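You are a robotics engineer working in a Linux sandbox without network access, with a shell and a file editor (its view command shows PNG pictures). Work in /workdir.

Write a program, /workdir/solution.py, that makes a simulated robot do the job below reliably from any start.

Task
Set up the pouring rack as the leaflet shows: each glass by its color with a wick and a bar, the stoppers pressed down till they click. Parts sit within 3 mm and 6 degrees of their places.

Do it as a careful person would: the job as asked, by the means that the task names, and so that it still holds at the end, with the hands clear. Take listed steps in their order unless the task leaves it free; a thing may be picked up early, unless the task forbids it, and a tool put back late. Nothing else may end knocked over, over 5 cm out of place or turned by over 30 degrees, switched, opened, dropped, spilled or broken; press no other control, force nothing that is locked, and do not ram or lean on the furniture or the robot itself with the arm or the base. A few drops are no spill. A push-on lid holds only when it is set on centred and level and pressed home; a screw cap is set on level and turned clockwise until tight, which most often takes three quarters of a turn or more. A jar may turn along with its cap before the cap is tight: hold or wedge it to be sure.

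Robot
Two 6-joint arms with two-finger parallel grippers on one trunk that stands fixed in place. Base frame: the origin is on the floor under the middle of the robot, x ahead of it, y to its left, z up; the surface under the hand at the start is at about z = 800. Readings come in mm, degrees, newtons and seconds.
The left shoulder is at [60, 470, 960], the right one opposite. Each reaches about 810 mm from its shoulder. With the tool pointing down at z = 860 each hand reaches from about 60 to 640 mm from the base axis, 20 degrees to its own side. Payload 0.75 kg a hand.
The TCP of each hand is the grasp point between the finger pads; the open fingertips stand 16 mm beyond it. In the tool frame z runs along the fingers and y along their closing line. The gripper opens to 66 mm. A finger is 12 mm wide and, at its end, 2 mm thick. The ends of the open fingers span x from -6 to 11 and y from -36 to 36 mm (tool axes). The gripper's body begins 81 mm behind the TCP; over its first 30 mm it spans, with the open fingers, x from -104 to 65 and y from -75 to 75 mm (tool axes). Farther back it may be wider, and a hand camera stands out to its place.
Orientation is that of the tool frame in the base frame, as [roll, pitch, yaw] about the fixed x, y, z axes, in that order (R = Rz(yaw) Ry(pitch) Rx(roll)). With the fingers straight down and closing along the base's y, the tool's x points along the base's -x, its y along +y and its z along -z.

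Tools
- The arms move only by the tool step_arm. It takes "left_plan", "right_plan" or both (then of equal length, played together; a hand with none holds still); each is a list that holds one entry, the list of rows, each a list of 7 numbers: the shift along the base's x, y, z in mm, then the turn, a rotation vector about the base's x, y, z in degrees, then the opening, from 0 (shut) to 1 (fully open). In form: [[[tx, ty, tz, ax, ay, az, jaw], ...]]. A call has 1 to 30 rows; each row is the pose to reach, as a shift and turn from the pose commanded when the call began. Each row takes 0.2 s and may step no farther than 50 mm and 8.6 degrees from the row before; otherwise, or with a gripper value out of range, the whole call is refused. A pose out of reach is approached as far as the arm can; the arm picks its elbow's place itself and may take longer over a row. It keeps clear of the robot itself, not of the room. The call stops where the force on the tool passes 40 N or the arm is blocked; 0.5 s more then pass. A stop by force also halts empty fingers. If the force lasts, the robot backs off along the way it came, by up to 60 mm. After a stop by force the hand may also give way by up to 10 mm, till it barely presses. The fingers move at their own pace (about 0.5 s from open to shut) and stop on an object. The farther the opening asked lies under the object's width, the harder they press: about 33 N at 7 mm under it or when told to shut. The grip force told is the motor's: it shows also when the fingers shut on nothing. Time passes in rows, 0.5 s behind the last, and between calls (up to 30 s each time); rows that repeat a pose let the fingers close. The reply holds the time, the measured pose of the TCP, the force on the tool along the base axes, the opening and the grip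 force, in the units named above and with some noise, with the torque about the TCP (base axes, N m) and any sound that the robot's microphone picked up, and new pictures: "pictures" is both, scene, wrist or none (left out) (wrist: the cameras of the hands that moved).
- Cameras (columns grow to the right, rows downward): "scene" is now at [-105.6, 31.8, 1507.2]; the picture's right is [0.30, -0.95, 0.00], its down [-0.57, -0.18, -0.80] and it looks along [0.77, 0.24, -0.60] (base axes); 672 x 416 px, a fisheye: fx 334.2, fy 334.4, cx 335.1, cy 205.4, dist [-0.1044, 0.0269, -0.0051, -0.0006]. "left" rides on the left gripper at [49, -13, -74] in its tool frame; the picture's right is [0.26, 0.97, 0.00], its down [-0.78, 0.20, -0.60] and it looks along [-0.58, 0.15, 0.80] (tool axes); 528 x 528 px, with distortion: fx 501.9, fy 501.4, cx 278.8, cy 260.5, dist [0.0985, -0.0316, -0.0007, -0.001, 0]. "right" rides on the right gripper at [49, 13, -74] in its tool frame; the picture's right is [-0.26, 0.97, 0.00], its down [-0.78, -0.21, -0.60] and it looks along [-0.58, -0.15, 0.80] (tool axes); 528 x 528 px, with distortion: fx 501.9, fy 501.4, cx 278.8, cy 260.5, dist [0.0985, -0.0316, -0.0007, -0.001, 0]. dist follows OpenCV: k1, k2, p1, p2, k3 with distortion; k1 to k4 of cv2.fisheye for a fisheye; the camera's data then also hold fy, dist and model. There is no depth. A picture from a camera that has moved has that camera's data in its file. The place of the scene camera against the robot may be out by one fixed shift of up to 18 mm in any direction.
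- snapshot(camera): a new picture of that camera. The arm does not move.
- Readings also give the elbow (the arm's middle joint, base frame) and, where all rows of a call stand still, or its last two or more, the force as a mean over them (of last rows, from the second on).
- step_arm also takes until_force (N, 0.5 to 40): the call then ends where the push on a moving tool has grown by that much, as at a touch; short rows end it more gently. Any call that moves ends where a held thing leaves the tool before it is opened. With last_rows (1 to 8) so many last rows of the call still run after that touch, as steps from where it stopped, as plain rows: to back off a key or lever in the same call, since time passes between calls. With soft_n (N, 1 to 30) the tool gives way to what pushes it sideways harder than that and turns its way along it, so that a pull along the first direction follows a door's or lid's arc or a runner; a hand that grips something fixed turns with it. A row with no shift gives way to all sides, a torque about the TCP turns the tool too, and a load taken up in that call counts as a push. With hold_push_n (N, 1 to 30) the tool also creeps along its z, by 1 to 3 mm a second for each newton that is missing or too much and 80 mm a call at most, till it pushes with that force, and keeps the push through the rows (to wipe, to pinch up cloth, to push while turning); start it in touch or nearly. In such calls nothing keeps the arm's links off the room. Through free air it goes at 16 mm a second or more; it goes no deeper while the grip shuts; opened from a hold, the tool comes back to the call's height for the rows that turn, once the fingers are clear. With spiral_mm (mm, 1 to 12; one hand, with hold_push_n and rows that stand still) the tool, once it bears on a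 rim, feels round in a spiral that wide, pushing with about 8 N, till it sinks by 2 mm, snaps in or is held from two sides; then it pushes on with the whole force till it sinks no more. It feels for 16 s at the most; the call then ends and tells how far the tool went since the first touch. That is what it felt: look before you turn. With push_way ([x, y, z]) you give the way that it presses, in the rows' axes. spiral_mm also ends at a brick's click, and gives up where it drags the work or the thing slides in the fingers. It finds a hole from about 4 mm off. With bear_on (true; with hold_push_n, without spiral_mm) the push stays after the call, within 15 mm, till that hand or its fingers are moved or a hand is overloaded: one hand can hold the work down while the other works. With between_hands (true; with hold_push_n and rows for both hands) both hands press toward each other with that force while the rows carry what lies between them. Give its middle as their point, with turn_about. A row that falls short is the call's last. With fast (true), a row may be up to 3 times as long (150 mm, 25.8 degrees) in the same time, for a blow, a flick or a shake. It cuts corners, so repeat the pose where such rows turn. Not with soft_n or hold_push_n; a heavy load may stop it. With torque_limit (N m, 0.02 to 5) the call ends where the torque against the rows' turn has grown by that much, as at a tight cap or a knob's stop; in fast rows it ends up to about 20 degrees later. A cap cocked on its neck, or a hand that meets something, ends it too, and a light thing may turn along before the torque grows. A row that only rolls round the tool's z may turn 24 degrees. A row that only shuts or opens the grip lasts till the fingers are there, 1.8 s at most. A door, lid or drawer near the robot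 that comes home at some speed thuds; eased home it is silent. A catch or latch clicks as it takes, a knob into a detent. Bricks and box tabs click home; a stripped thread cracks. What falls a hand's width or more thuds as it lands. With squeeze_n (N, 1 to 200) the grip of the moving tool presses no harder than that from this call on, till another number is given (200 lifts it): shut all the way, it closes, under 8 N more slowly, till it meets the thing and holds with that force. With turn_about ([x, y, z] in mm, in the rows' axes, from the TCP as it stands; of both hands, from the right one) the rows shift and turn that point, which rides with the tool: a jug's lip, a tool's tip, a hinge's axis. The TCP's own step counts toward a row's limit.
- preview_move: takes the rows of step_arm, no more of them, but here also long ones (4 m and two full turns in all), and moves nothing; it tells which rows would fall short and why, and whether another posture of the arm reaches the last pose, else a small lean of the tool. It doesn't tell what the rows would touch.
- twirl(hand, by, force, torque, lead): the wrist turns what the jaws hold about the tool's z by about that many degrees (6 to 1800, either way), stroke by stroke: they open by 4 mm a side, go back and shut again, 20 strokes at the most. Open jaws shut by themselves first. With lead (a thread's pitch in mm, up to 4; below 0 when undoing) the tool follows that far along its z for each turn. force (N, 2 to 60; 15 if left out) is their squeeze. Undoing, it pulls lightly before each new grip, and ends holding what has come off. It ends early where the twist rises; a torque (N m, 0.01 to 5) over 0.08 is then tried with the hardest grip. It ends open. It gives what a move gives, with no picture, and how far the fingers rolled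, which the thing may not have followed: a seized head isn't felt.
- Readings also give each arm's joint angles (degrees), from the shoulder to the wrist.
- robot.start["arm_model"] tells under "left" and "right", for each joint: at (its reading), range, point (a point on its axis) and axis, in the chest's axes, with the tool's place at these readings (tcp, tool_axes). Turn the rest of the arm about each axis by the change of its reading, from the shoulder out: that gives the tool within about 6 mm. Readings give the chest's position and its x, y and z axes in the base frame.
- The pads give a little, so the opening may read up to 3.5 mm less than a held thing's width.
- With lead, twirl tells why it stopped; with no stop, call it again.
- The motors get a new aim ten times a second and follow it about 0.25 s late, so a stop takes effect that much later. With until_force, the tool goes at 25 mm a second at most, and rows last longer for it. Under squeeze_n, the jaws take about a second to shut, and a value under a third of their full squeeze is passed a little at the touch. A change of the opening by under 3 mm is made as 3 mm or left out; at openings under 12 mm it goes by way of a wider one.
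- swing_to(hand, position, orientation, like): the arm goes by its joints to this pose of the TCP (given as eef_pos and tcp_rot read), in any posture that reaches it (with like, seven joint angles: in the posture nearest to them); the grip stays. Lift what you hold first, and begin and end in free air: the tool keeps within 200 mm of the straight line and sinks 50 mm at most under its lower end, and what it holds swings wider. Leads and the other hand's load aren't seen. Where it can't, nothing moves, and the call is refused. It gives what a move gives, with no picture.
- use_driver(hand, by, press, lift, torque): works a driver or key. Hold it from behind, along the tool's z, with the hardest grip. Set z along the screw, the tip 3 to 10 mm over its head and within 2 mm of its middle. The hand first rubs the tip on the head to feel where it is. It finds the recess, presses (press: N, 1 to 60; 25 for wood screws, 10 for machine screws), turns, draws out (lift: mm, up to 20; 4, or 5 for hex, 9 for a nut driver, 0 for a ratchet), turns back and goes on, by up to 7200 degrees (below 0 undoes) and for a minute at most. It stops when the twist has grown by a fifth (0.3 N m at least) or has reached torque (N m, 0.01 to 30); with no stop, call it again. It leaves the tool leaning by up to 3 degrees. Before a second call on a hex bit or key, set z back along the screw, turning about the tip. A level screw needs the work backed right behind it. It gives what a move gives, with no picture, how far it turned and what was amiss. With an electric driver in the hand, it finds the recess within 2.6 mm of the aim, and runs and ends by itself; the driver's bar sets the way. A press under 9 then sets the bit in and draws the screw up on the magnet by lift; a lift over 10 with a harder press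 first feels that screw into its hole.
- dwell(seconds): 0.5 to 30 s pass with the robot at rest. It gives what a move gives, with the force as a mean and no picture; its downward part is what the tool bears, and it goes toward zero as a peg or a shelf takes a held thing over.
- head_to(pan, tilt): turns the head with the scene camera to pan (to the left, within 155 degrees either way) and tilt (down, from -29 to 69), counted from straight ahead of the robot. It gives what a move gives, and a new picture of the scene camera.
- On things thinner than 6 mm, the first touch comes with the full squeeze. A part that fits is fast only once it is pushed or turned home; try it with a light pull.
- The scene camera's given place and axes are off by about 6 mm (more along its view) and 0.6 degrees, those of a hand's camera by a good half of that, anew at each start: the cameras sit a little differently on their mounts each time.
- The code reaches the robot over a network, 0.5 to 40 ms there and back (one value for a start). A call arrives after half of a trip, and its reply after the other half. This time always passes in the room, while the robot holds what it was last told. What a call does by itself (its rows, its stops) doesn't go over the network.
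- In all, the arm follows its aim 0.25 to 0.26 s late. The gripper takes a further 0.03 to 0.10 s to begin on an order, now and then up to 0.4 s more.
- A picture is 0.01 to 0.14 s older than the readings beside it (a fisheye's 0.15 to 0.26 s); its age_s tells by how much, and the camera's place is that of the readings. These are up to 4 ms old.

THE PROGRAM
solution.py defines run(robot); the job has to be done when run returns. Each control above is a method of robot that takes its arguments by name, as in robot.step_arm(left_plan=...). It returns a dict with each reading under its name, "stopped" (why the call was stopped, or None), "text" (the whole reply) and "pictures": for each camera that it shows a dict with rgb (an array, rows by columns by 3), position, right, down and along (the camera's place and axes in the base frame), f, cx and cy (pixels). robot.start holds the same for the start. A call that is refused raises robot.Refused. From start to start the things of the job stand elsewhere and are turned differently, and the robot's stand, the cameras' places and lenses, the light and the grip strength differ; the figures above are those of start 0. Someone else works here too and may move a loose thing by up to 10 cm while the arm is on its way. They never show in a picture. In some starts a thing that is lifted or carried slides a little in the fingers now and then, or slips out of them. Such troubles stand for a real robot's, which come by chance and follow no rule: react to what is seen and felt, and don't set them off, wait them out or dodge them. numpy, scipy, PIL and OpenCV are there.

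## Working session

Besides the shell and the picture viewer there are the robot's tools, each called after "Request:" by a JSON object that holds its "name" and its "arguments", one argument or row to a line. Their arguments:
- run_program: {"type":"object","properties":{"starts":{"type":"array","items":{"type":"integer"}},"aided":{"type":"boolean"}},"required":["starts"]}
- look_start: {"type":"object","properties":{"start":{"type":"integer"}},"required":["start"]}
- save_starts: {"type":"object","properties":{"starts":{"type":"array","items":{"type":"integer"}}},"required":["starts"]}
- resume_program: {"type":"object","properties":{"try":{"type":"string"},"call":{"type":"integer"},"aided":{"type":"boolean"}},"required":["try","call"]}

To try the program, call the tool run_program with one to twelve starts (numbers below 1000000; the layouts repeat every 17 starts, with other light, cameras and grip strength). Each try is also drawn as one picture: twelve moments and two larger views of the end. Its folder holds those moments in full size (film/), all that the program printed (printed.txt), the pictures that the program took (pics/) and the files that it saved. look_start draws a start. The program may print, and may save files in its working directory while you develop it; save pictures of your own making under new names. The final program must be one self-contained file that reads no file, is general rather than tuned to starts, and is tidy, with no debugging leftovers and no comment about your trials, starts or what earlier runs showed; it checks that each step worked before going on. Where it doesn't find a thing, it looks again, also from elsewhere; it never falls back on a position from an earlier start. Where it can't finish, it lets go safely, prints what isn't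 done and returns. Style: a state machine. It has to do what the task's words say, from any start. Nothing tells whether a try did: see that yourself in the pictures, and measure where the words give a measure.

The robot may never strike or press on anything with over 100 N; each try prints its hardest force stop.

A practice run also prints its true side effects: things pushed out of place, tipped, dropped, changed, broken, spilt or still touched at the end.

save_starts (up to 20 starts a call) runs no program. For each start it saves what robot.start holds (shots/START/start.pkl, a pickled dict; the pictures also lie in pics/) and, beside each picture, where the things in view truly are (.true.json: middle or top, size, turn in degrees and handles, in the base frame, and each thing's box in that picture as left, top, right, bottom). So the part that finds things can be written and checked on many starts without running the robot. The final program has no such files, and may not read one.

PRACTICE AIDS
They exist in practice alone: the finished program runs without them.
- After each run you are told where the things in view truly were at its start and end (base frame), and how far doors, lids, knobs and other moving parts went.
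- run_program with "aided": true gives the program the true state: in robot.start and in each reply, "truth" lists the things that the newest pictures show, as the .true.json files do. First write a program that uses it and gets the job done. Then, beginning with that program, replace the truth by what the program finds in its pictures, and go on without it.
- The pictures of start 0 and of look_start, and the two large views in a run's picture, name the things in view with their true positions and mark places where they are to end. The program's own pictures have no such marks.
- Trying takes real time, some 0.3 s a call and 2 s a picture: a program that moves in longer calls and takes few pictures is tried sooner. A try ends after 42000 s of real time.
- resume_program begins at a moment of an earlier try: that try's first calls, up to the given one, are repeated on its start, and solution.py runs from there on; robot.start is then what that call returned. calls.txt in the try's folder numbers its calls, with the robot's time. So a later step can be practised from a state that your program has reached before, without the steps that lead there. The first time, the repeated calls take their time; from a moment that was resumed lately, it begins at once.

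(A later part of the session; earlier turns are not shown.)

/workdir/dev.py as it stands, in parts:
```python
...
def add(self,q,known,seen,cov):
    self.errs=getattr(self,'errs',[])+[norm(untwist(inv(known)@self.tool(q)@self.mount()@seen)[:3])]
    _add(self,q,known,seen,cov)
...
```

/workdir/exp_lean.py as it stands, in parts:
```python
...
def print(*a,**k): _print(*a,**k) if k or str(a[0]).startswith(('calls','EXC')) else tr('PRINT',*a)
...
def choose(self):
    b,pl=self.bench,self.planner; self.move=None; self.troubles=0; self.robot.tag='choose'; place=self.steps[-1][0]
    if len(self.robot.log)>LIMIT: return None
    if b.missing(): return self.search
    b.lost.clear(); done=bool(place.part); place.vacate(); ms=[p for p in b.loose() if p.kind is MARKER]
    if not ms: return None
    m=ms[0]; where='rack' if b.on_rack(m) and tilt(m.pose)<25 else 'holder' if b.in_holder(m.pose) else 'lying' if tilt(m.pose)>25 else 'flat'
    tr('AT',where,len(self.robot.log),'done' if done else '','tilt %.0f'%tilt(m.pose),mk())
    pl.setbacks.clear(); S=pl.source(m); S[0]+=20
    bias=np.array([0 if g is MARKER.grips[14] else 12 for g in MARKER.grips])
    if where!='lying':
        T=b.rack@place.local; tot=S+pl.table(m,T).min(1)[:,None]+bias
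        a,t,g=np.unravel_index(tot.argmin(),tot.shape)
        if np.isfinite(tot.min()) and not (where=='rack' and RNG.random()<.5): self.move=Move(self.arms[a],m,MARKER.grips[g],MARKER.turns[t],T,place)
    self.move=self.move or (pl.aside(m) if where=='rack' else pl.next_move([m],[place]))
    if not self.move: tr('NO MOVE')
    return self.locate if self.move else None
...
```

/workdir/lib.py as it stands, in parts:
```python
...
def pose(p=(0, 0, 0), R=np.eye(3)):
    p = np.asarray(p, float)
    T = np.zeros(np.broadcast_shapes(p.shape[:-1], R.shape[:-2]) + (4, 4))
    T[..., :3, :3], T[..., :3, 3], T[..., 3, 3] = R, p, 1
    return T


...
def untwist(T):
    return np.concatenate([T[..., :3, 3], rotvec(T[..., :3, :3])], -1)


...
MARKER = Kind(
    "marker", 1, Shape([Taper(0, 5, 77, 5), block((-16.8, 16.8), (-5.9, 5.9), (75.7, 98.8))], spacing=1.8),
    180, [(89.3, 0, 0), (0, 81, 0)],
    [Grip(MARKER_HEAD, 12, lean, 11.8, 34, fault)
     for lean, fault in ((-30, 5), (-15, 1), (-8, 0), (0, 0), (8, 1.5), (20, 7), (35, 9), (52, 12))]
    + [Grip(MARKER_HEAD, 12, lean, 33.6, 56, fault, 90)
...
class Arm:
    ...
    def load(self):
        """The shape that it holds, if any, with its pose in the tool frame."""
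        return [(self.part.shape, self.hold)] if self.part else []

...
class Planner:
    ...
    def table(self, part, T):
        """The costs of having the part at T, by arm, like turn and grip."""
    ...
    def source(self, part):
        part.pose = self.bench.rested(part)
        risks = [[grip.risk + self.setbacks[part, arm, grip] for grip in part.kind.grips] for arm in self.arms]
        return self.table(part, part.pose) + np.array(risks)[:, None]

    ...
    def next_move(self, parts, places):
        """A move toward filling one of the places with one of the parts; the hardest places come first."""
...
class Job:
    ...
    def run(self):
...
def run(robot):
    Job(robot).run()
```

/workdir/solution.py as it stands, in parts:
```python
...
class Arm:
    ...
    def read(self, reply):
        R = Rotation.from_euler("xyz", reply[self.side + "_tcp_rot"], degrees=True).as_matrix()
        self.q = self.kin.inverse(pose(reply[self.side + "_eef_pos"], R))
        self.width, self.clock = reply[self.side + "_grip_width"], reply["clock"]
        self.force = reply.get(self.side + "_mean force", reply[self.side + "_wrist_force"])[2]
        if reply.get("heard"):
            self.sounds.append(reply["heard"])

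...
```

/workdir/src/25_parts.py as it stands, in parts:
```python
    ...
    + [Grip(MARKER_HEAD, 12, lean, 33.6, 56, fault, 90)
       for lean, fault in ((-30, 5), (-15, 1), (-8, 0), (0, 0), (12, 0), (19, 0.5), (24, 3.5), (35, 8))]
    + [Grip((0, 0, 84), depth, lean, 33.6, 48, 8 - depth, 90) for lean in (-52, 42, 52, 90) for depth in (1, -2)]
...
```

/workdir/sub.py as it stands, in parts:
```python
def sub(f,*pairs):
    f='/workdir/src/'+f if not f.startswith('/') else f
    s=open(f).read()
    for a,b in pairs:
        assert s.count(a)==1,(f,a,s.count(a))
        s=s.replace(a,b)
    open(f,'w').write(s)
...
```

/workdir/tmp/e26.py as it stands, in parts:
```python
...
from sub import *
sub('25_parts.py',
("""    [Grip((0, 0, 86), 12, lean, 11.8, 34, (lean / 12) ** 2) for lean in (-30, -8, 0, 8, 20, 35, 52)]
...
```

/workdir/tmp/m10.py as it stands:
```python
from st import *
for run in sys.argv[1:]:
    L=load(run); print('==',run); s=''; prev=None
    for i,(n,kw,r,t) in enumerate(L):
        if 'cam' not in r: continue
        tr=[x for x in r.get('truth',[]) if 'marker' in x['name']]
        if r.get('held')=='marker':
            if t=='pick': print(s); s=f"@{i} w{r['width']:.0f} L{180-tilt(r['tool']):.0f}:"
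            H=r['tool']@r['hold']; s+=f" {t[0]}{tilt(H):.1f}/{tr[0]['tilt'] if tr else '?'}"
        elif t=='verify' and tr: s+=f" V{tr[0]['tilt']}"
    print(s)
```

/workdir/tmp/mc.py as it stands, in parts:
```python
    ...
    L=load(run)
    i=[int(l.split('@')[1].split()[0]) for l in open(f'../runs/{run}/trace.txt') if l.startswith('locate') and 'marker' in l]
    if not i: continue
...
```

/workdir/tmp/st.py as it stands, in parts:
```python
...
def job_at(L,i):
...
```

```bash
cd /workdir/tmp && export OMP_NUM_THREADS=1 OPENBLAS_NUM_THREADS=1 && cat > n1.py <<'E'
from st import *
import glob
from multiprocessing import Pool
def name(g): return f"w{g.width:.0f}#{MARKER.grips.index(g)}"
def one(run):
    try:
        L=load(run)
        idx=[i for i,(n,kw,r,t) in enumerate(L) if r.get('held')=='marker']
        if not idx: return run+' none'
        # last pick of the marker that follows the last stopper
        last=max(i for i,(n,kw,r,t) in enumerate(L) if r.get('held')=='stopper')
        first=min(i for i in idx if i>last)
        i=max(j for j,(n,kw,r,t) in enumerate(L[:first]) if 'bench' in r)
        J=job_at(L,i); b=J.bench; pl=J.planner; place=J.steps[-1][0]
        m=[p for p in b.parts if p.kind is MARKER][0]
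        S=pl.source(m); T=pl.table(m,b.rack@place.local).min(1)
        tot=S.min(1)+T
        s=f"{run} L{int(run.split('start')[1])%17} rack{b.rack[:2,3].round()} at {m.pose[:2,3].round()} | direct: "
        for a in range(2):
            s+=' '+'LR'[a]+'['+' '.join(f"{g}:{tot[a,g]:.1f}" for g in range(16) if np.isfinite(tot[a,g]))+']'
        s+='\n      rack: '
        for a in range(2):
            s+=' '+'LR'[a]+'['+' '.join(f"{g}:{T[a,g]:.1f}" for g in range(16) if np.isfinite(T[a,g]))+']'
        mv=pl.next_move([m],[place])
        s+=f" -> {mv.arm.side} {name(mv.grip)} {'rack' if mv.place else 'relay'}" if mv else ' NO MOVE'
        return s
    except Exception as e: return f'{run} EXC {e!r}'
runs=sorted((os.path.basename(d) for p in sys.argv[1:] for d in glob.glob('../runs/'+p)),key=lambda r:int(r.split('start')[1])%17)
with Pool(4) as P:
    for s in P.imap(one,runs): print(s,flush=True)
E
nproc; free -g | head -2; timeout 550 python3 n1.py '039_*' '05[013]_*' '037_start7[3-9]'
```

```text
1
               total        used        free      shared  buff/cache   available
Mem:               3           0           3           0           0           3
050_start170 L0 rack[397.  19.] at [ 395. -229.] | direct:  L[] R[0:1.0 1:1.8 5:0.7 6:1.7 8:1.5 14:1.4 15:1.8]
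      rack:  L[0:1.0 1:0.3 2:0.5 4:0.5 5:0.3 6:1.7 8:0.9 9:0.3 10:0.6 12:0.3 13:0.3 14:0.3 15:1.5] R[0:0.8 1:1.6 5:0.4 6:1.3 8:1.3 14:1.2 15:1.7] -> right w12#1 rack
051_start187 L0 rack[421.  11.] at [ 419. -238.] | direct:  L[] R[0:1.3 1:1.8 5:0.7 6:2.1 8:1.6 14:1.4]
      rack:  L[0:0.9 1:0.3 2:0.5 4:0.4 5:0.3 6:1.5 8:1.0 9:0.3 10:0.5 12:0.3 13:0.3 14:0.4] R[0:1.1 1:1.6 5:0.5 6:1.7 8:1.4 14:1.3] -> right w12#1 rack
051_start204 L0 rack[410.  11.] at [ 409. -237.] | direct:  L[] R[0:1.2 1:1.7 5:0.7 8:1.6 14:1.4]
      rack:  L[0:0.8 1:0.3 2:0.5 4:0.4 5:0.3 8:1.0 9:0.3 10:0.5 12:0.3 13:0.3 14:0.4] R[0:0.9 1:1.5 5:0.5 8:1.4 14:1.2] -> right w12#1 rack
039_start86 L1 rack[340. -81.] at [ 389. -539.] | direct:  L[] R[0:1.7 1:0.4 2:0.4 3:0.4 4:0.4 5:0.5 8:1.3 9:0.3 10:0.3 11:0.3 12:0.3 13:0.3 14:0.5]
      rack:  L[0:1.2 5:0.8] R[0:1.0 1:0.2 2:0.2 3:0.2 4:0.2 5:0.3 8:1.2 9:0.2 10:0.1 11:0.2 12:0.1 13:0.2 14:0.4] -> right w34#12 rack
039_start87 L2 rack[362.  30.] at [ 368. -249.] | direct:  L[] R[0:2.0 1:0.5 2:1.3 4:0.9 5:0.5 6:1.8 8:1.4 9:1.0 12:1.2 13:0.7 14:0.7]
      rack:  L[0:1.0 1:0.2 2:0.2 3:0.3 4:0.2 5:0.2 8:1.1 9:0.2 10:0.2 11:0.2 12:0.2 13:0.2 14:0.4] R[0:0.9 1:0.3 2:1.1 4:0.8 5:0.3 6:1.4 8:1.2 9:0.8 12:1.0 13:0.5 14:0.5] -> right w34#13 rack
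039_start88 L3 rack[384.  17.] at [ 360. -164.] | direct:  L[] R[0:1.0 1:0.7 5:0.5 8:1.4 9:1.4 12:1.9 13:0.8 14:0.9 15:3.0]
      rack:  L[0:0.8 1:0.2 2:0.3 3:0.4 4:0.2 5:0.2 6:1.4 8:0.9 9:0.2 10:0.2 11:0.4 12:0.2 13:0.2 14:0.3 15:1.5] R[0:0.9 1:0.5 5:0.3 8:1.0 9:1.2 12:1.7 13:0.6 14:0.5 15:1.5] -> right w34#13 rack
051_start173 L3 rack[372.  27.] at [ 350. -156.] | direct:  L[] R[0:1.2 1:0.7 5:0.5 8:1.4 9:1.4 12:1.9 13:0.8 14:0.9 15:3.0]
      rack:  L[0:1.0 1:0.2 2:0.3 3:0.4 4:0.2 5:0.2 8:0.9 9:0.2 10:0.2 11:0.4 12:0.2 13:0.2 14:0.3 15:1.5] R[0:1.0 1:0.5 5:0.3 8:1.0 9:1.2 12:1.7 13:0.6 14:0.5 15:1.5] -> right w34#13 rack
039_start106 L4 rack[ 435. -140.] at [ 393. -441.] | direct:  L[] R[0:0.9 1:0.3 2:0.3 3:0.4 4:0.3 5:0.4 6:1.5 8:0.9 9:0.3 10:0.3 11:0.3 12:0.3 13:0.4 14:0.4 15:1.3]
      rack:  L[] R[0:0.8 1:0.2 2:0.2 3:0.2 4:0.2 5:0.2 6:1.3 8:0.6 9:0.2 10:0.2 11:0.2 12:0.2 13:0.2 14:0.2 15:1.1] -> right w34#12 rack
039_start90 L5 rack[455.  30.] at [508. -96.] | direct:  L[] R[0:1.4 5:1.0 8:1.5 14:1.9 15:2.1]
      rack:  L[0:0.9 1:0.5 5:0.3 6:1.5 8:0.9 9:0.7 12:0.9 13:0.4 14:0.4 15:1.5] R[0:1.0 5:0.6 8:1.2 14:1.0 15:1.5] -> right w34#14 rack
053_start3422 L5 rack[441.  15.] at [ 492. -111.] | direct:  L[] R[0:1.5 5:1.1 6:2.1 8:1.6 15:3.2]
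      rack:  L[0:0.8 1:0.5 5:0.3 6:1.3 8:1.0 9:0.7 12:0.9 13:0.4 14:0.4 15:1.6] R[0:1.0 5:0.6 6:1.6 8:1.3 14:1.0 15:1.8] -> right w12#0 rack
037_start73 L5 rack[435.  26.] at [ 488. -101.] | direct:  L[] R[0:1.2 5:1.0 6:1.7 8:1.6 14:1.9 15:2.2]
      rack:  L[0:0.8 1:0.5 5:0.3 6:1.4 8:1.0 9:0.7 12:0.9 13:0.4 14:0.4 15:1.6] R[0:0.9 5:0.6 6:1.4 8:1.3 14:1.0 15:1.7] -> right w34#14 rack
039_start91 L6 rack[429. -72.] at [ 413. -324.] | direct:  L[] R[]
      rack:  L[8:1.5 15:1.3] R[0:0.8 1:0.2 2:0.2 3:0.4 4:0.2 5:0.2 6:1.4 8:0.9 9:0.2 10:0.2 11:0.3 12:0.2 13:0.2 14:0.3 15:1.4] -> right w34#23 relay
051_start176 L6 rack[444. -65.] at [ 354. -320.] | direct:  L[] R[0:1.2 1:0.4 2:0.4 3:0.6 4:0.4 5:0.4 6:1.9 8:1.2 9:0.4 10:0.4 11:0.5 12:0.4 13:0.4 14:0.5]
      rack:  L[8:1.7 15:1.8] R[0:0.9 1:0.2 2:0.2 3:0.4 4:0.2 5:0.2 6:1.6 8:1.1 9:0.2 10:0.2 11:0.3 12:0.2 13:0.2 14:0.4] -> right w34#12 rack
051_start193 L6 rack[432. -66.] at [ 340. -319.] | direct:  L[] R[0:1.2 1:0.4 2:0.4 3:0.6 4:0.4 5:0.4 8:1.3 9:0.4 10:0.4 11:0.5 12:0.4 13:0.4 14:0.6]
      rack:  L[8:1.6 15:1.5] R[0:0.9 1:0.2 2:0.2 3:0.4 4:0.2 5:0.2 8:1.2 9:0.2 10:0.2 11:0.3 12:0.2 13:0.2 14:0.4] -> right w34#12 rack
037_start74 L6 rack[411. -88.] at [ 320. -342.] | direct:  L[] R[0:1.0 1:0.4 2:0.4 3:0.6 4:0.4 5:0.4 6:1.6 8:1.1 9:0.4 10:0.4 11:0.5 12:0.4 13:0.4 14:0.5]
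      rack:  L[8:1.5 15:1.4] R[0:0.8 1:0.2 2:0.2 3:0.4 4:0.2 5:0.2 6:1.3 8:1.0 9:0.2 10:0.2 11:0.3 12:0.2 13:0.2 14:0.4] -> right w34#12 rack
039_start109 L7 rack[ 432. -121.] at [ 410. -541.] | direct:  L[] R[0:1.2 1:0.4 2:0.3 3:0.4 4:0.3 5:0.4 8:1.2 9:0.4 10:0.4 11:0.4 12:0.3 13:0.4 14:0.5 15:1.9]
      rack:  L[] R[0:1.0 1:0.2 2:0.2 3:0.2 4:0.2 5:0.3 8:0.9 9:0.2 10:0.2 11:0.2 12:0.2 13:0.2 14:0.3 15:1.6] -> right w34#12 rack
051_start177 L7 rack[ 449. -114.] at [ 428. -534.] | direct:  L[] R[0:1.0 1:0.3 2:0.3 3:0.4 4:0.3 5:0.4 6:1.5 8:1.1 9:0.4 10:0.4 11:0.4 12:0.3 13:0.3 14:0.5 15:1.7]
      rack:  L[] R[0:0.8 1:0.2 2:0.2 3:0.2 4:0.2 5:0.2 6:1.3 8:0.8 9:0.2 10:0.2 11:0.2 12:0.2 13:0.2 14:0.3 15:1.4] -> right w34#12 rack
037_start75 none
037_start76 L8 rack[405. -32.] at [ 469. -426.] | direct:  L[] R[0:1.0 1:0.4 2:0.5 3:0.8 4:0.4 5:0.4 6:1.7 8:1.0 9:0.4 10:0.5 11:0.9 12:0.4 13:0.4 14:0.5 15:1.5]
      rack:  L[0:0.8 1:1.2 5:0.4 6:1.3 8:1.2 14:1.1 15:1.5] R[0:0.8 1:0.2 2:0.3 3:0.7 4:0.3 5:0.2 6:1.4 8:0.8 9:0.2 10:0.3 11:0.7 12:0.2 13:0.2 14:0.3 15:1.4] -> right w34#12 rack
037_start77 L9 rack[422. -99.] at [ 514. -258.] | direct:  L[] R[0:1.1 1:0.4 2:0.4 3:0.5 4:0.4 5:0.4 8:1.3 9:0.4 10:0.4 11:0.5 12:0.4 13:0.4 14:0.5]
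      rack:  L[6:2.2] R[0:1.0 1:0.2 2:0.2 3:0.2 4:0.2 5:0.3 8:1.0 9:0.2 10:0.2 11:0.3 12:0.2 13:0.2 14:0.3] -> right w34#12 rack
051_start180 L10 rack[425. -25.] at [ 433. -192.] | direct:  L[] R[0:1.0 1:0.7 5:0.5 6:1.6 8:0.9 9:0.7 12:0.9 13:0.5 14:0.5 15:1.3]
      rack:  L[0:0.8 5:0.9 6:1.3 8:1.7 15:1.5] R[0:0.8 1:0.5 5:0.3 6:1.3 8:0.7 9:0.6 12:0.8 13:0.4 14:0.3 15:1.1] -> right w34#12 rack
051_start197 L10 rack[434. -17.] at [ 444. -184.] | direct:  L[] R[0:1.2 1:0.7 5:0.5 6:1.8 8:0.9 9:0.7 12:0.9 13:0.5 14:0.5 15:1.4]
      rack:  L[0:0.8 5:0.9 6:1.2 8:1.7 15:1.5] R[0:0.9 1:0.5 5:0.3 6:1.6 8:0.7 9:0.6 12:0.8 13:0.4 14:0.3 15:1.2] -> right w34#12 rack
037_start78 L10 rack[450. -14.] at [ 469. -260.] | direct:  L[] R[0:0.9 1:0.7 5:0.5 6:1.3 8:1.2 9:0.8 12:1.0 13:0.6 14:0.6 15:2.1]
      rack:  L[0:1.0 5:0.9 6:1.6 8:1.8 15:1.6] R[0:0.7 1:0.5 5:0.3 6:1.1 8:0.8 9:0.6 12:0.8 13:0.4 14:0.4 15:1.3] -> right w34#12 rack
051_start198 L11 rack[402. -33.] at [ 490. -445.] | direct:  L[] R[0:1.3 1:0.4 2:0.4 3:0.6 4:0.4 5:0.4 8:1.3 9:0.4 10:0.5 11:0.7 12:0.4 13:0.4 14:0.6]
      rack:  L[0:1.1 5:0.7 6:1.7 8:1.5 14:1.3] R[0:1.1 1:0.2 2:0.2 3:0.5 4:0.2 5:0.3 8:1.1 9:0.2 10:0.3 11:0.5 12:0.2 13:0.2 14:0.4] -> right w12#2 rack
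051_start181 L11 rack[384. -29.] at [ 472. -441.] | direct:  L[] R[0:1.2 1:0.4 2:0.4 3:0.6 4:0.4 5:0.4 8:1.2 9:0.4 10:0.5 11:0.7 12:0.4 13:0.4 14:0.5]
      rack:  L[0:0.9 5:0.7 6:1.6 8:1.3 14:1.2] R[0:1.1 1:0.2 2:0.2 3:0.5 4:0.2 5:0.3 8:1.0 9:0.2 10:0.3 11:0.5 12:0.2 13:0.2 14:0.3] -> right w12#2 rack
037_start79 L11 rack[420. -24.] at [ 530. -270.] | direct:  L[] R[0:1.2 1:0.3 2:0.4 3:0.6 4:0.4 5:0.4 6:1.9 8:1.1 9:0.4 10:0.5 11:0.7 12:0.4 13:0.4 14:0.5 15:1.7]
      rack:  L[0:1.0 5:0.7 6:1.5 8:1.2 14:1.2 15:1.5] R[0:1.0 1:0.2 2:0.2 3:0.5 4:0.2 5:0.3 6:1.7 8:0.9 9:0.2 10:0.3 11:0.5 12:0.2 13:0.2 14:0.3 15:1.4] -> right w12#2 rack
039_start80 L12 rack[469. -31.] at [ 439. -445.] | direct:  L[] R[0:1.7 1:0.6 2:1.3 4:1.0 5:0.5 8:1.1 9:0.6 10:1.5 12:0.6 13:0.5 14:0.5 15:1.6]
      rack:  L[0:1.2 6:1.6 15:2.3] R[0:1.0 1:0.4 2:1.1 4:0.8 5:0.3 8:0.9 9:0.4 10:1.3 12:0.5 13:0.3 14:0.4 15:1.4] -> right w34#12 rack
039_start81 L13 rack[367. -25.] at [ 393. -496.] | direct:  L[] R[0:1.1 1:0.4 2:0.4 3:0.5 4:0.4 5:0.4 6:1.7 8:2.3 9:0.5 10:0.5 11:0.5 12:0.4 13:0.4 14:0.5 15:1.8]
      rack:  L[0:0.8 1:0.3 2:0.6 4:0.5 5:0.3 6:1.4 8:1.0 9:0.4 10:1.0 12:0.5 13:0.3 14:0.4 15:1.6] R[0:0.9 1:0.2 2:0.2 3:0.3 4:0.2 5:0.3 6:1.5 8:0.9 9:0.2 10:0.2 11:0.3 12:0.2 13:0.2 14:0.3 15:1.6] -> right w12#2 rack
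039_start82 L14 rack[398. -21.] at [ 416. -218.] | direct:  L[] R[0:1.2 1:0.5 2:0.7 3:1.9 4:0.6 5:0.5 6:1.9 8:1.4 9:0.4 10:0.6 11:1.8 12:0.4 13:0.4 14:0.6]
      rack:  L[0:1.6 6:1.9 8:0.9 9:1.1 13:0.4 14:0.4 15:1.5] R[0:1.0 1:0.3 2:0.5 3:1.7 4:0.4 5:0.3 6:1.6 8:1.2 9:0.3 10:0.4 11:1.6 12:0.3 13:0.3 14:0.4] -> right w34#12 rack
051_start184 L14 rack[422. -29.] at [ 439. -226.] | direct:  L[] R[0:1.0 1:0.5 2:0.7 3:1.9 4:0.6 5:0.4 6:1.6 8:1.2 9:0.4 10:0.6 11:1.8 12:0.4 13:0.4 14:0.5]
      rack:  L[0:1.5 6:1.7 8:0.9 9:1.1 13:0.4 14:0.4 15:1.4] R[0:0.8 1:0.3 2:0.5 3:1.7 4:0.4 5:0.3 6:1.4 8:1.0 9:0.2 10:0.4 11:1.6 12:0.3 13:0.2 14:0.4] -> right w34#12 rack
039_start83 L15 rack[421. -23.] at [ 399. -175.] | direct:  L[] R[0:0.9 1:0.4 2:0.7 4:0.6 5:0.4 6:1.5 8:1.1 9:0.5 10:0.9 12:0.6 13:0.5 14:0.6 15:2.2]
      rack:  L[0:1.0 5:0.9 8:1.3 15:1.4] R[0:0.8 1:0.3 2:0.5 4:0.4 5:0.2 6:1.3 8:0.7 9:0.3 10:0.7 12:0.4 13:0.3 14:0.3 15:1.2] -> right w34#12 rack
039_start84 L16 rack[388. -78.] at [ 341. -368.] | direct:  L[] R[0:2.0 1:0.5 2:0.4 3:0.4 4:0.4 5:0.4 6:1.7 8:1.1 9:0.3 10:0.3 11:0.4 12:0.3 13:0.4 14:0.5 15:1.8]
      rack:  L[0:1.1 6:1.6] R[0:0.9 1:0.2 2:0.2 3:0.2 4:0.2 5:0.2 6:1.5 8:0.9 9:0.2 10:0.2 11:0.2 12:0.2 13:0.2 14:0.3 15:1.6] -> right w34#12 rack
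051_start186 L16 rack[371. -68.] at [ 327. -357.] | direct:  L[] R[0:2.3 1:0.5 2:0.4 3:0.4 4:0.4 5:0.5 8:1.2 9:0.3 10:0.3 11:0.4 12:0.3 13:0.4 14:0.5]
      rack:  L[0:1.2] R[0:1.1 1:0.2 2:0.2 3:0.2 4:0.2 5:0.3 8:1.0 9:0.2 10:0.2 11:0.2 12:0.2 13:0.2 14:0.3] -> right w34#12 rack
```

```bash
cd /workdir/tmp && export OMP_NUM_THREADS=1 OPENBLAS_NUM_THREADS=1 && cat hs.sh cfg.py; cat ../dev.py; cat > n2.py <<'E'
from st import *
import glob,collections
G=collections.defaultdict(list)
for d in sorted(glob.glob('../runs/0[345]*')):
    run=os.path.basename(d)
    if not os.path.exists(d+'/log.pkl') or run[:3]<'036': continue
    try: L=load(run)
    except Exception as e: continue
    cur=None
    for i,(n,kw,r,t) in enumerate(L):
        if r.get('held')=='marker' and 'hold' in r:
            if cur is None:
                h=inv(r['hold']); g=min(range(len(MARKER.grips)),key=lambda k:norm(untwist(inv(MARKER.grips[k].pose)@h)*[.3,.3,.3,1,1,1]))
                cur=dict(run=run,i=i,g=g,looks=0,tilts=[],tags=set())
            cur['tags'].add(t)
            if t=='probe' and 'cam' in r:
                cur['looks']+=1
                tr=[x for x in r.get('truth',[]) if 'marker' in x['name']]
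                if tr: cur['tilts'].append(tr[0]['tilt'])
        elif cur is not None and 'held' in r or cur is not None and t in('verify','choose','locate'):
            if cur['looks']: G[cur['g']].append(cur)
            cur=None
for g in sorted(G):
    print(g,len(G[g]),' '.join(f"{c['looks']}" + (f"(t{max(c['tilts']):.0f})" if c['tilts'] and max(c['tilts'])>2.5 else '') for c in G[g]))
E
timeout 550 python3 n2.py
```

```text
for r in "$@"; do echo "== $r"; grep -E '^(AT|TOPPLE|TROUBLE|NO MOVE|search)' $r/trace.txt | sed -E 's/\(\[[^]]*\], ([0-9]+)\)/true \1/; s/^AT //; s/tilt /t/' | cut -c1-70 | tr '\n' '|'; echo; done
LIMIT=520
REPLAY=None
import time,builtins
TRACE=open('trace.txt','w')
def tr(*a): print(*a,file=TRACE,flush=True)
def f1(v): return '['+' '.join('%.1f'%x for x in np.ravel(v))+']'
_look=Arm.look
def look(self):
    n=len(self.robot.log); tk=self.taken
    try: return _look(self)
    finally:
        self.robot.log[n][2].update(cam=self.tool@self.cal.mount(),tool=self.tool,width=self.width,hold=self.hold,held=self.part and self.part.kind.name)
        if self.part: tr('   hold@%d'%n,f1(untwist(self.hold@JOB.move.grip.pose)),'w',self.width,'SLIDE' if self.taken is not tk else '')
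Arm.look=look
_fit=Fit.__init__
NAMES={id(HOLDER):'holder',id(RACK):'rack',id(MAT):'mat',id(LEAFLET):'leaflet',**{id(k.shape):k.name for k in KINDS}}
def fit(self,shape,guess,prior,views,things=(),**k):
    _fit(self,shape,guess,prior,views,things,**k); R=JOB.robot
    if R.tag not in('overview','calibrate','survey','search') and not k:
        d=np.r_[apply(self.pose,shape.centre[None])[0]-apply(guess,shape.centre[None])[0],rotvec(self.pose[:3,:3]@guess[:3,:3].T)]
        tr('     fit',NAMES[id(shape)],len(views),'%.2f/%.2f'%(self.matched,self.worst),f1(d))
        R.log[-1][2].setdefault('fits',[]).append((NAMES[id(shape)],self.pose,self.matched))
Fit.__init__=fit
_ci=Arm.close_in
def close_in(self,point,target,R,height):
    _ci(self,point,target,R,height); tr('   close_in off',f1(self.off(point,target)),'rot',f1(rotvec(self.tool[:3,:3]@R.T)),'F',self.force,'q',self.q.round())
Arm.close_in=close_in
_cmd=Arm.command
def command(self,rows,rest=2,**how):
    try: _cmd(self,rows,rest,**how)
    finally:
        r=self.robot.log[-1][2]; r.update(tool=self.tool,side=self.side)
        if how: tr('   cmd@%d'%(len(self.robot.log)-1),'spiral F',self.force)
        if r.get('heard'): tr('   cmd@%d'%(len(self.robot.log)-1),r.get('heard'),'F',self.force)
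Arm.command=command
_low=Arm.lower
def lower(self,point,target,**k):
    F=self.force; _low(self,point,target,**k); tr('   lower off',f1(self.off(point,target)),'dF %.1f'%(self.force-F))
Arm.lower=lower
_add=Calibration.add
def add(self,q,known,seen,cov):
    self.errs=getattr(self,'errs',[])+[norm(untwist(inv(known)@self.tool(q)@self.mount()@seen)[:3])]
    _add(self,q,known,seen,cov)
Calibration.add=add
def traced(name):
    f=getattr(Job,name)
    def g(self):
        self.robot.tag=name; t=time.process_time(); n=len(self.robot.log); m=self.move
        tr(f'{name}@{n-1}',*([m.part,m.arm.side,'w%.0f lean'%m.grip.width,round(np.degrees(np.arctan2(m.grip.pose[2,0],-m.grip.pose[2,2]))),'from',m.part.centre.round(),'tilt',tilt(m.part.pose).round(),'to',m.place or m.to[:3,3].round()] if name=='locate' else []))
        try: return f(self)
        except Trouble as e: tr('TROUBLE',name,len(self.robot.log)-1,e); raise
        except Exception as e:
            import traceback; tr('TROUBLE EXC',name,traceback.format_exc()); print('EXC',traceback.format_exc()[-600:]); raise
        finally:
            self.robot.log[-1][2]['bench']=dict(rack=self.bench.rack,mats=list(self.bench.mats),leaflet=self.bench.leaflet,parts=[(p.kind.name,p.pose,p.seat) for p in self.bench.parts if not p.held],placed=[bool(p.place) for p in self.bench.parts if not p.held])
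            self.robot.log[-1][2]['cal']={a.side:a.cal.params for a in self.arms}
            if name=='calibrate': tr('  ',*[f1(getattr(a.cal,'errs',[])) for a in self.arms])
            if time.process_time()-t>8: tr('   cpu %.0f'%(time.process_time()-t))
    g.__name__=name
    setattr(Job,name,g)
for name in 'overview calibrate survey choose locate pick carry thread slide insert probe seat release verify inspect recover search audit finish put_down let_go'.split():
    if hasattr(Job,name): traced(name)
def run(robot):
    global JOB
    R=Rec(robot,REPLAY); JOB=Job(R)
    try: JOB.run()
    finally:
        R.save(); import resource; print('calls',len(R.log),'cpu %.0f'%time.process_time(),'MB',resource.getrusage(0).ru_maxrss>>10)
0 7 10 2 1 1 6 1 1
1 13 1 4 3 3 7 1 1 6 3 7 1 1 2
2 32 1 1 1 2 2 4 1 2 1 1 1 2 1 1 3 2 1 1 1 2 4 2 2 5 2 2 3 1 1 2 1 2
3 3 1 1 1
6 5 1 1 4 2 1
7 1 1
9 3 2 2 11
10 5 1 2 2 3 5
11 4 2 2 2 1
12 38 1 1 1 1 4 3 2 1 3 2 4 1 1 2 1 1 4 1 7 3 1 1 1 2 2 1 8 2 6 1 5 5 1 5 8 2 1 3
13 10 1 1 1 1 1 2 1 1 3 2
14 21 22(t3) 2 2 5 5 1 19(t19) 5(t3) 1 1 2 1 1 4 19(t15) 9(t3) 1 3 1 1 32(t21)
19 3 1 1 1
20 1 2
21 1 1
```

```bash
cd /workdir && export OMP_NUM_THREADS=1 OPENBLAS_NUM_THREADS=1 && python3 - <<'E'
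from sub import *
sub('25_parts.py',("(19, 0.5), (24, 3.5), (35, 8))","(19, 0.5), (24, 8), (35, 10))"))
s=open('/workdir/exp_lean.py').read()
s=s.replace("MARKER.grips[14]","MARKER.grips[GRIP]").replace("RNG.random()<.5","RNG.random()<.25")
open('/workdir/exp_lean.py','w').write(s)
open('/workdir/tmp/cfg.py','w').write("LIMIT=600\nGRIP=0\n")
E
python3 build.py rec.py dev.py tmp/cfg.py exp_lean.py && python3 -c "import ast;ast.parse(open('solution.py').read())"
```

```text
(no output)
```

Request:
{"name": "run_program", "arguments": {
  "starts": [226,243,260,238],
  "aided": true
}}

```text
start 226: the program ran to its end; ended at 850 s after 641 calls; force stops 0; side effects: none; picture: runs/056_start226/film.png
truly, at the start (base frame, mm): pouring rack middle [430.0, 20.0, 814.0], turned -90.0 degrees; pink votive glass middle [513.0, 178.0, 841.0], turned -47.0 degrees; votive wick middle [371.0, 427.0, 857.0], turned -87.0 degrees; wick bar middle [460.0, -175.0, 814.0], turned -9.0 degrees; teal votive glass middle [486.0, 448.0, 841.0], turned -152.0 degrees; votive wick middle [375.0, 349.0, 857.0], turned -87.0 degrees; wick bar middle [454.0, -221.0, 814.0], turned -172.0 degrees; yellow votive glass middle [461.0, 280.0, 841.0], turned 151.0 degrees; votive wick middle [380.0, 271.0, 857.0], turned -87.0 degrees; wick bar middle [479.0, -292.0, 814.0], turned -3.0 degrees; purple votive glass middle [470.0, 354.0, 841.0], turned -87.0 degrees; votive wick middle [384.0, 193.0, 857.0], turned -87.0 degrees; wick bar middle [474.0, -367.0, 814.0], turned 163.0 degrees; scent marker middle [484.0, -106.0, 849.0], turned 124.0 degrees; wick stopper middle [335.0, -226.0, 815.0], turned 131.0 degrees; wick stopper middle [366.0, -304.0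, 815.0], turned -140.0 degrees
truly, at the end (base frame, mm): pouring rack middle [430.0, 20.0, 814.0], turned -90.0 degrees; pink votive glass middle [513.0, 178.0, 841.0], turned -47.0 degrees; votive wick middle [371.0, 427.0, 857.0], turned -87.0 degrees; wick bar middle [460.0, -176.0, 814.0], turned -9.0 degrees; teal votive glass middle [486.0, 448.0, 841.0], turned -152.0 degrees; votive wick middle [375.0, 349.0, 857.0], turned -87.0 degrees; wick bar middle [453.0, -221.0, 814.0], turned -172.0 degrees; yellow votive glass middle [461.0, 280.0, 841.0], turned 151.0 degrees; votive wick middle [380.0, 271.0, 857.0], turned -87.0 degrees; wick bar middle [479.0, -293.0, 814.0], turned -3.0 degrees; purple votive glass middle [470.0, 354.0, 841.0], turned -87.0 degrees; votive wick middle [384.0, 193.0, 857.0], turned -87.0 degrees; wick bar middle [474.0, -368.0, 814.0], turned 163.0 degrees; scent marker middle [431.0, 20.0, 866.0], turned 90.0 degrees; open ink pad middle [605.0, 60.0, 807.0], turned -90.0 degrees; bar board middle [434.0, -296.0, 810.0], turned -93.0 degrees
calls 642 cpu 47 MB 184

start 243: the program ran to its end; ended at 899 s after 640 calls; force stops 0; side effects: none; picture: runs/056_start243/film.png
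truly, at the start (base frame, mm): pouring rack middle [430.0, 20.0, 814.0], turned -90.0 degrees; pink votive glass middle [513.0, 178.0, 841.0], turned -47.0 degrees; votive wick middle [371.0, 427.0, 857.0], turned -87.0 degrees; wick bar middle [460.0, -176.0, 814.0], turned -9.0 degrees; teal votive glass middle [486.0, 447.0, 841.0], turned -152.0 degrees; votive wick middle [376.0, 349.0, 857.0], turned -87.0 degrees; wick bar middle [453.0, -221.0, 814.0], turned -172.0 degrees; yellow votive glass middle [462.0, 280.0, 841.0], turned 151.0 degrees; votive wick middle [380.0, 271.0, 857.0], turned -87.0 degrees; wick bar middle [479.0, -293.0, 814.0], turned -3.0 degrees; purple votive glass middle [470.0, 354.0, 841.0], turned -87.0 degrees; votive wick middle [384.0, 193.0, 857.0], turned -87.0 degrees; wick bar middle [474.0, -367.0, 814.0], turned 163.0 degrees; scent marker middle [484.0, -106.0, 849.0], turned 124.0 degrees; wick stopper middle [366.0, -304.0, 815.0], turned -140.0 degrees; bar board middle [434.0, -296.0, 810.0], turned -93.0 degrees
truly, at the end (base frame, mm): pouring rack middle [430.0, 20.0, 814.0], turned -90.0 degrees; pink votive glass middle [513.0, 178.0, 841.0], turned -47.0 degrees; votive wick middle [371.0, 427.0, 857.0], turned -87.0 degrees; wick bar middle [459.0, -176.0, 814.0], turned -9.0 degrees; teal votive glass middle [486.0, 447.0, 841.0], turned -152.0 degrees; votive wick middle [376.0, 349.0, 857.0], turned -87.0 degrees; wick bar middle [453.0, -222.0, 814.0], turned -173.0 degrees; yellow votive glass middle [462.0, 280.0, 841.0], turned 151.0 degrees; votive wick middle [380.0, 271.0, 857.0], turned -87.0 degrees; wick bar middle [478.0, -293.0, 814.0], turned -3.0 degrees; purple votive glass middle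 [470.0, 354.0, 841.0], turned -87.0 degrees; votive wick middle [384.0, 193.0, 857.0], turned -87.0 degrees; wick bar middle [472.0, -368.0, 814.0], turned 163.0 degrees; scent marker middle [430.0, 20.0, 866.0], turned 90.0 degrees; wick stopper middle [329.0, -101.0, 807.0], turned 36.0 degrees; open ink pad middle [605.0, 60.0, 807.0], turned -90.0 degrees
calls 641 cpu 52 MB 186

start 260: the program ran to its end; ended at 937 s after 636 calls; force stops 0; side effects: none; picture: runs/056_start260/film.png
truly, at the start (base frame, mm): pouring rack middle [430.0, 20.0, 814.0], turned -90.0 degrees; pink votive glass middle [513.0, 178.0, 841.0], turned -47.0 degrees; votive wick middle [371.0, 427.0, 857.0], turned -87.0 degrees; wick bar middle [460.0, -175.0, 814.0], turned -9.0 degrees; teal votive glass middle [486.0, 448.0, 841.0], turned -152.0 degrees; votive wick middle [375.0, 349.0, 857.0], turned -87.0 degrees; wick bar middle [454.0, -221.0, 814.0], turned -172.0 degrees; yellow votive glass middle [461.0, 280.0, 841.0], turned 151.0 degrees; votive wick middle [380.0, 271.0, 857.0], turned -87.0 degrees; wick bar middle [479.0, -292.0, 814.0], turned -3.0 degrees; purple votive glass middle [470.0, 354.0, 841.0], turned -87.0 degrees; votive wick middle [384.0, 193.0, 857.0], turned -87.0 degrees; wick bar middle [474.0, -367.0, 814.0], turned 163.0 degrees; scent marker middle [484.0, -106.0, 849.0], turned 124.0 degrees; wick stopper middle [329.0, -101.0, 807.0], turned 36.0 degrees; wick stopper middle [335.0, -226.0, 815.0], turned 131.0 degrees
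truly, at the end (base frame, mm): pouring rack middle [446.0, 45.0, 814.0], turned -90.0 degrees; pink votive glass middle [513.0, 178.0, 841.0], turned -47.0 degrees; votive wick middle [371.0, 427.0, 857.0], turned -87.0 degrees; wick bar middle [455.0, -177.0, 814.0], turned -12.0 degrees; teal votive glass middle [486.0, 448.0, 841.0], turned -152.0 degrees; votive wick middle [375.0, 349.0, 857.0], turned -87.0 degrees; wick bar middle [447.0, -222.0, 814.0], turned -176.0 degrees; yellow votive glass middle [461.0, 280.0, 841.0], turned 151.0 degrees; votive wick middle [380.0, 271.0, 857.0], turned -87.0 degrees; wick bar middle [468.0, -295.0, 814.0], turned -6.0 degrees; purple votive glass middle [470.0, 354.0, 841.0], turned -87.0 degrees; votive wick middle [384.0, 193.0, 857.0], turned -87.0 degrees; wick bar middle [459.0, -369.0, 814.0], turned 160.0 degrees; scent marker middle [485.0, -424.0, 858.0], turned 178.0 degrees; bar board middle [423.0, -295.0, 810.0], turned -96.0 degrees; leaflet middle [658.0, -240.0, 933.0], turned -90.0 degrees
calls 637 cpu 148 MB 210

start 238: the program ran to its end; ended at 846 s after 614 calls; force stops 0; side effects: none; picture: runs/056_start238/film.png
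truly, at the start (base frame, mm): pouring rack middle [412.0, 20.0, 814.0], turned -94.0 degrees; pink votive glass middle [501.0, 218.0, 841.0], turned -75.0 degrees; votive wick middle [371.0, 444.0, 857.0], turned -89.0 degrees; wick bar middle [448.0, -131.0, 811.0], turned -94.0 degrees; teal votive glass middle [503.0, 462.0, 841.0], turned 114.0 degrees; votive wick middle [372.0, 366.0, 857.0], turned -89.0 degrees; wick bar middle [475.0, -205.0, 814.0], turned 0.0 degrees; yellow votive glass middle [468.0, 289.0, 841.0], turned -89.0 degrees; votive wick middle [373.0, 288.0, 857.0], turned -89.0 degrees; wick bar middle [530.0, -283.0, 814.0], turned -95.0 degrees; purple votive glass middle [501.0, 365.0, 841.0], turned -116.0 degrees; votive wick middle [374.0, 210.0, 857.0], turned -89.0 degrees; wick bar middle [489.0, -362.0, 814.0], turned -18.0 degrees; scent marker middle [411.0, -228.0, 857.0], turned 51.0 degrees; wick stopper middle [394.0, -164.0, 815.0], turned 47.0 degrees; wick stopper middle [362.0, -270.0, 815.0], turned -132.0 degrees
truly, at the end (base frame, mm): pouring rack middle [412.0, 20.0, 814.0], turned -94.0 degrees; pink votive glass middle [501.0, 218.0, 841.0], turned -75.0 degrees; votive wick middle [371.0, 444.0, 857.0], turned -89.0 degrees; wick bar middle [448.0, -131.0, 811.0], turned -94.0 degrees; teal votive glass middle [503.0, 462.0, 841.0], turned 114.0 degrees; votive wick middle [372.0, 366.0, 857.0], turned -89.0 degrees; wick bar middle [474.0, -206.0, 814.0], turned 0.0 degrees; yellow votive glass middle [468.0, 289.0, 841.0], turned -89.0 degrees; votive wick middle [373.0, 288.0, 857.0], turned -89.0 degrees; wick bar middle [529.0, -284.0, 814.0], turned -96.0 degrees; purple votive glass middle [501.0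, 365.0, 841.0], turned -116.0 degrees; votive wick middle [374.0, 210.0, 857.0], turned -89.0 degrees; wick bar middle [487.0, -363.0, 814.0], turned -18.0 degrees; scent marker middle [412.0, 20.0, 865.0], turned 86.0 degrees; open ink pad middle [605.0, 60.0, 807.0], turned -90.0 degrees; bar board middle [429.0, -271.0, 810.0], turned -90.0 degrees
calls 615 cpu 62 MB 189
```

```bash
cd /workdir && export OMP_NUM_THREADS=1 OPENBLAS_NUM_THREADS=1; bash tmp/hs.sh runs/056*; cd tmp; python3 m10.py 056_start226 056_start243 056_start260 056_start238
```

```text
== runs/056_start226
flat 112  t0 true 0|rack 180 done t1 true 1|rack 226 done t0 true 0|rack 271 done t1 true 1|rack 319 done t1 true 1|rack 378 done t1 true 0|holder 435  t0 true 1|rack 533 done t0 true 0|rack 597 done t1 true 1|
== runs/056_start238
flat 117  t0 true 0|rack 154 done t0 true 1|rack 200 done t1 true 1|rack 247 done t1 true 0|rack 309 done t1 true 0|rack 353 done t1 true 0|rack 394 done t1 true 0|holder 427  t0 true 0|rack 480 done t1 true 0|rack 517 done t0 true 0|holder 576  t0 true 1|
== runs/056_start243
flat 118  t2 true 0|rack 204 done t1 true 0|holder 241  t0 true 0|rack 289 done t1 true 1|rack 345 done t0 true 0|holder 411  t1 true 0|rack 463 done t1 true 0|holder 542  t0 true 0|
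== runs/056_start260
flat 113  t0 true 0|TROUBLE carry 132 the rack is not seen|TROUBLE carry 138 the rack is not seen|holder 198  t0 true 2|TROUBLE carry 217 the rack is not seen|TROUBLE carry 223 the rack is not seen|holder 256  t0 true 1|TROUBLE carry 275 the rack is not seen|TROUBLE carry 281 the rack is not seen|holder 352  t0 true 1|TROUBLE carry 371 the rack is not seen|TROUBLE carry 377 the rack is not seen|holder 397  t0 true 0|TROUBLE carry 416 the rack is not seen|TROUBLE carry 422 the rack is not seen|holder 501  t0 true 1|TROUBLE carry 520 the rack is not seen|TROUBLE carry 526 the rack is not seen|holder 546  t1 true 90|search@550|lying 566  t90 true 90|lying 592  t81 true 81|TROUBLE carry 612 the rack is not seen|TROUBLE carry 618 the rack is not seen|
== 056_start226

@131 w11 L30: p0.2/0 c0.1/1 c0.3/1 p0.4/2 p0.3/1 p0.4/1 p0.4/2 p0.6/1 s0.8/0 V1 V1
@193 w11 L30: p0.9/1 c0.4/1 c0.2/1 p0.5/1 p0.5/0 p0.4/1 V0 V0
@239 w11 L30: p0.2/0 c0.2/0 c0.3/1 p0.3/1 p0.6/1 V1 V1
@284 w11 L29: p0.5/1 c0.6/2 c0.4/2 p0.5/2 p0.4/1 p0.2/1 V1 V1
@332 w11 L29: p1.0/1 c0.4/3 c0.2/2 p0.2/2 p0.6/2 p0.3/1 p0.1/1 V0 V0
@391 w11 L30: p0.8/1 c0.2/2 c0.1/2 p0.0/2 p0.4/1 p0.3/1 p0.6/1
@449 w11 L30: p0.5/1 c0.5/3 c0.1/3 p0.9/3 p0.5/2 p0.5/3 p0.8/2 p0.6/0 p0.4/2 p0.4/1 p0.5/1 p1.0/1 p0.3/1 p0.4/1 s0.6/1 V0 V0
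@546 w11 L29: p0.7/1 c0.3/2 c0.3/2 p0.3/2 p0.7/1 p0.2/2 p0.3/1 p0.7/1 V1 V1
@610 w11 L29: p1.1/1 c0.5/2 c0.2/1 p0.4/2 p0.6/1 V1 V1
== 056_start243

@133 w11 L28: p2.0/1 c0.3/2 c0.2/2 p0.3/2 p0.2/2 p0.8/1 p0.4/1 p0.9/1 p0.3/0 p0.5/1 p0.6/1 V0 V0
@217 w11 L29: p0.9/0 c0.4/1 c0.4/1 p0.3/1 p0.2/1
@255 w11 L30: p0.6/0 c0.2/0 c0.3/0 p0.2/0 p0.2/1 V1 V1
@302 w11 L29: p0.8/1 c0.2/1 c0.4/1 p0.2/1 p0.7/0 p0.5/1 p0.2/0 V0 V0
@358 w11 L29: p0.7/1 c0.3/1 c0.1/1 p0.2/1 p0.4/0 p0.3/0 p0.7/0 p0.6/1
@425 w11 L30: p0.8/1 c0.5/1 c0.5/0 p0.4/0 p0.4/1 p0.9/0 V0 V0
@476 w11 L30: p1.0/1 c0.3/2 c0.3/3 p0.3/2 p0.3/2 p0.2/2 p0.1/2 p0.3/2 p0.2/2 p0.3/2 p0.5/2
@556 w11 L30: p0.2/1 c0.8/0 c0.5/1 p0.3/0 p0.2/1 p0.3/1 p0.9/1 p0.1/1 p0.3/1 p0.3/1 p0.5/1 p0.3/1 p0.5/0 V1 V0
== 056_start260

@128 w11 L30: p0.9/1 c0.5/1 c0.1/0 r0.7/0 c1.0/1 c0.3/0 c1.0/2 c0.5/1 p0.6/1 p0.6/1 p0.5/1 p0.1/0 p0.4/1 p0.2/1
@212 w11 L31: p0.7/1 c0.3/0 c0.2/0 r0.5/1 c0.8/1 c0.4/0 c1.2/2 c0.6/1 p0.6/1 p0.4/0 p0.4/0
@270 w11 L29: p1.7/1 c1.0/1 c0.5/1 r0.3/0 c0.8/1 c0.5/0 c0.4/1 c0.3/1 p0.5/1 p0.3/1 p0.1/1 p0.6/1 p0.1/0 p0.5/1 p0.3/2 p0.2/2
@366 w11 L29: p1.2/1 c2.1/2 c1.2/1 r0.7/1 c0.6/1 c0.1/0 c0.6/1 c0.2/0 p0.1/1
@411 w11 L29: p1.0/0 c0.6/1 c0.3/1 r0.3/0 c0.9/1 c0.1/1 c0.7/1 c0.2/1 p0.3/1 p0.3/0 p0.2/0 p0.3/1 p0.1/1 p0.2/1 p0.6/1 p0.4/1 p0.0/1
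@515 w11 L29: p0.8/0 c0.7/1 c0.1/1 r0.6/0 c0.3/1 c0.5/1 c0.3/1 c0.1/1 p0.4/1
@579 w11 L9: p89.5/90 i81.0/81
@606 w11 L51: p80.2/81 c0.6/1 c0.4/1 r0.6/1 c0.4/0 c0.1/1 c0.3/2 c0.4/1 p0.4/2
== 056_start238

@131 w11 L30: p0.2/0 c0.1/1 c0.5/1 p0.4/1 V1 V1
@171 w11 L30: p0.3/1 c0.3/1 c0.1/1 p0.1/0 p0.2/0 V0 V1
@213 w11 L29: p1.0/1 c0.3/2 c0.5/1 p0.1/1 p0.3/2 V0 V0
@260 w11 L29: p0.5/1 c0.7/2 c0.4/1 p0.6/2 p0.4/1 p0.3/0 p0.8/0 p0.6/1 V0 V0
@322 w11 L29: p0.7/1 c0.3/1 c0.2/1 p0.3/1 p0.4/1 V0 V0
@366 w11 L29: p0.5/0 c0.3/1 c0.5/1 p0.4/0 p0.3/1 V0 V0
@407 w11 L30: p0.8/1 c0.5/0 c0.4/0 p0.1/0
@441 w11 L30: p0.7/1 c0.5/0 c0.2/0 p0.3/0 p0.5/0 p0.3/0 p0.2/0 V0 V0
@493 w11 L30: p0.3/0 c0.5/1 c0.1/0 p0.4/1 V0 V0
@530 w11 L30: p0.3/2 c0.3/2 c0.7/2 p1.3/2 p0.4/2 p0.2/1 p0.2/2 p0.3/1
@590 w11 L29: p0.4/0 c0.9/0 c0.8/0 p0.3/0 V0 V0
```

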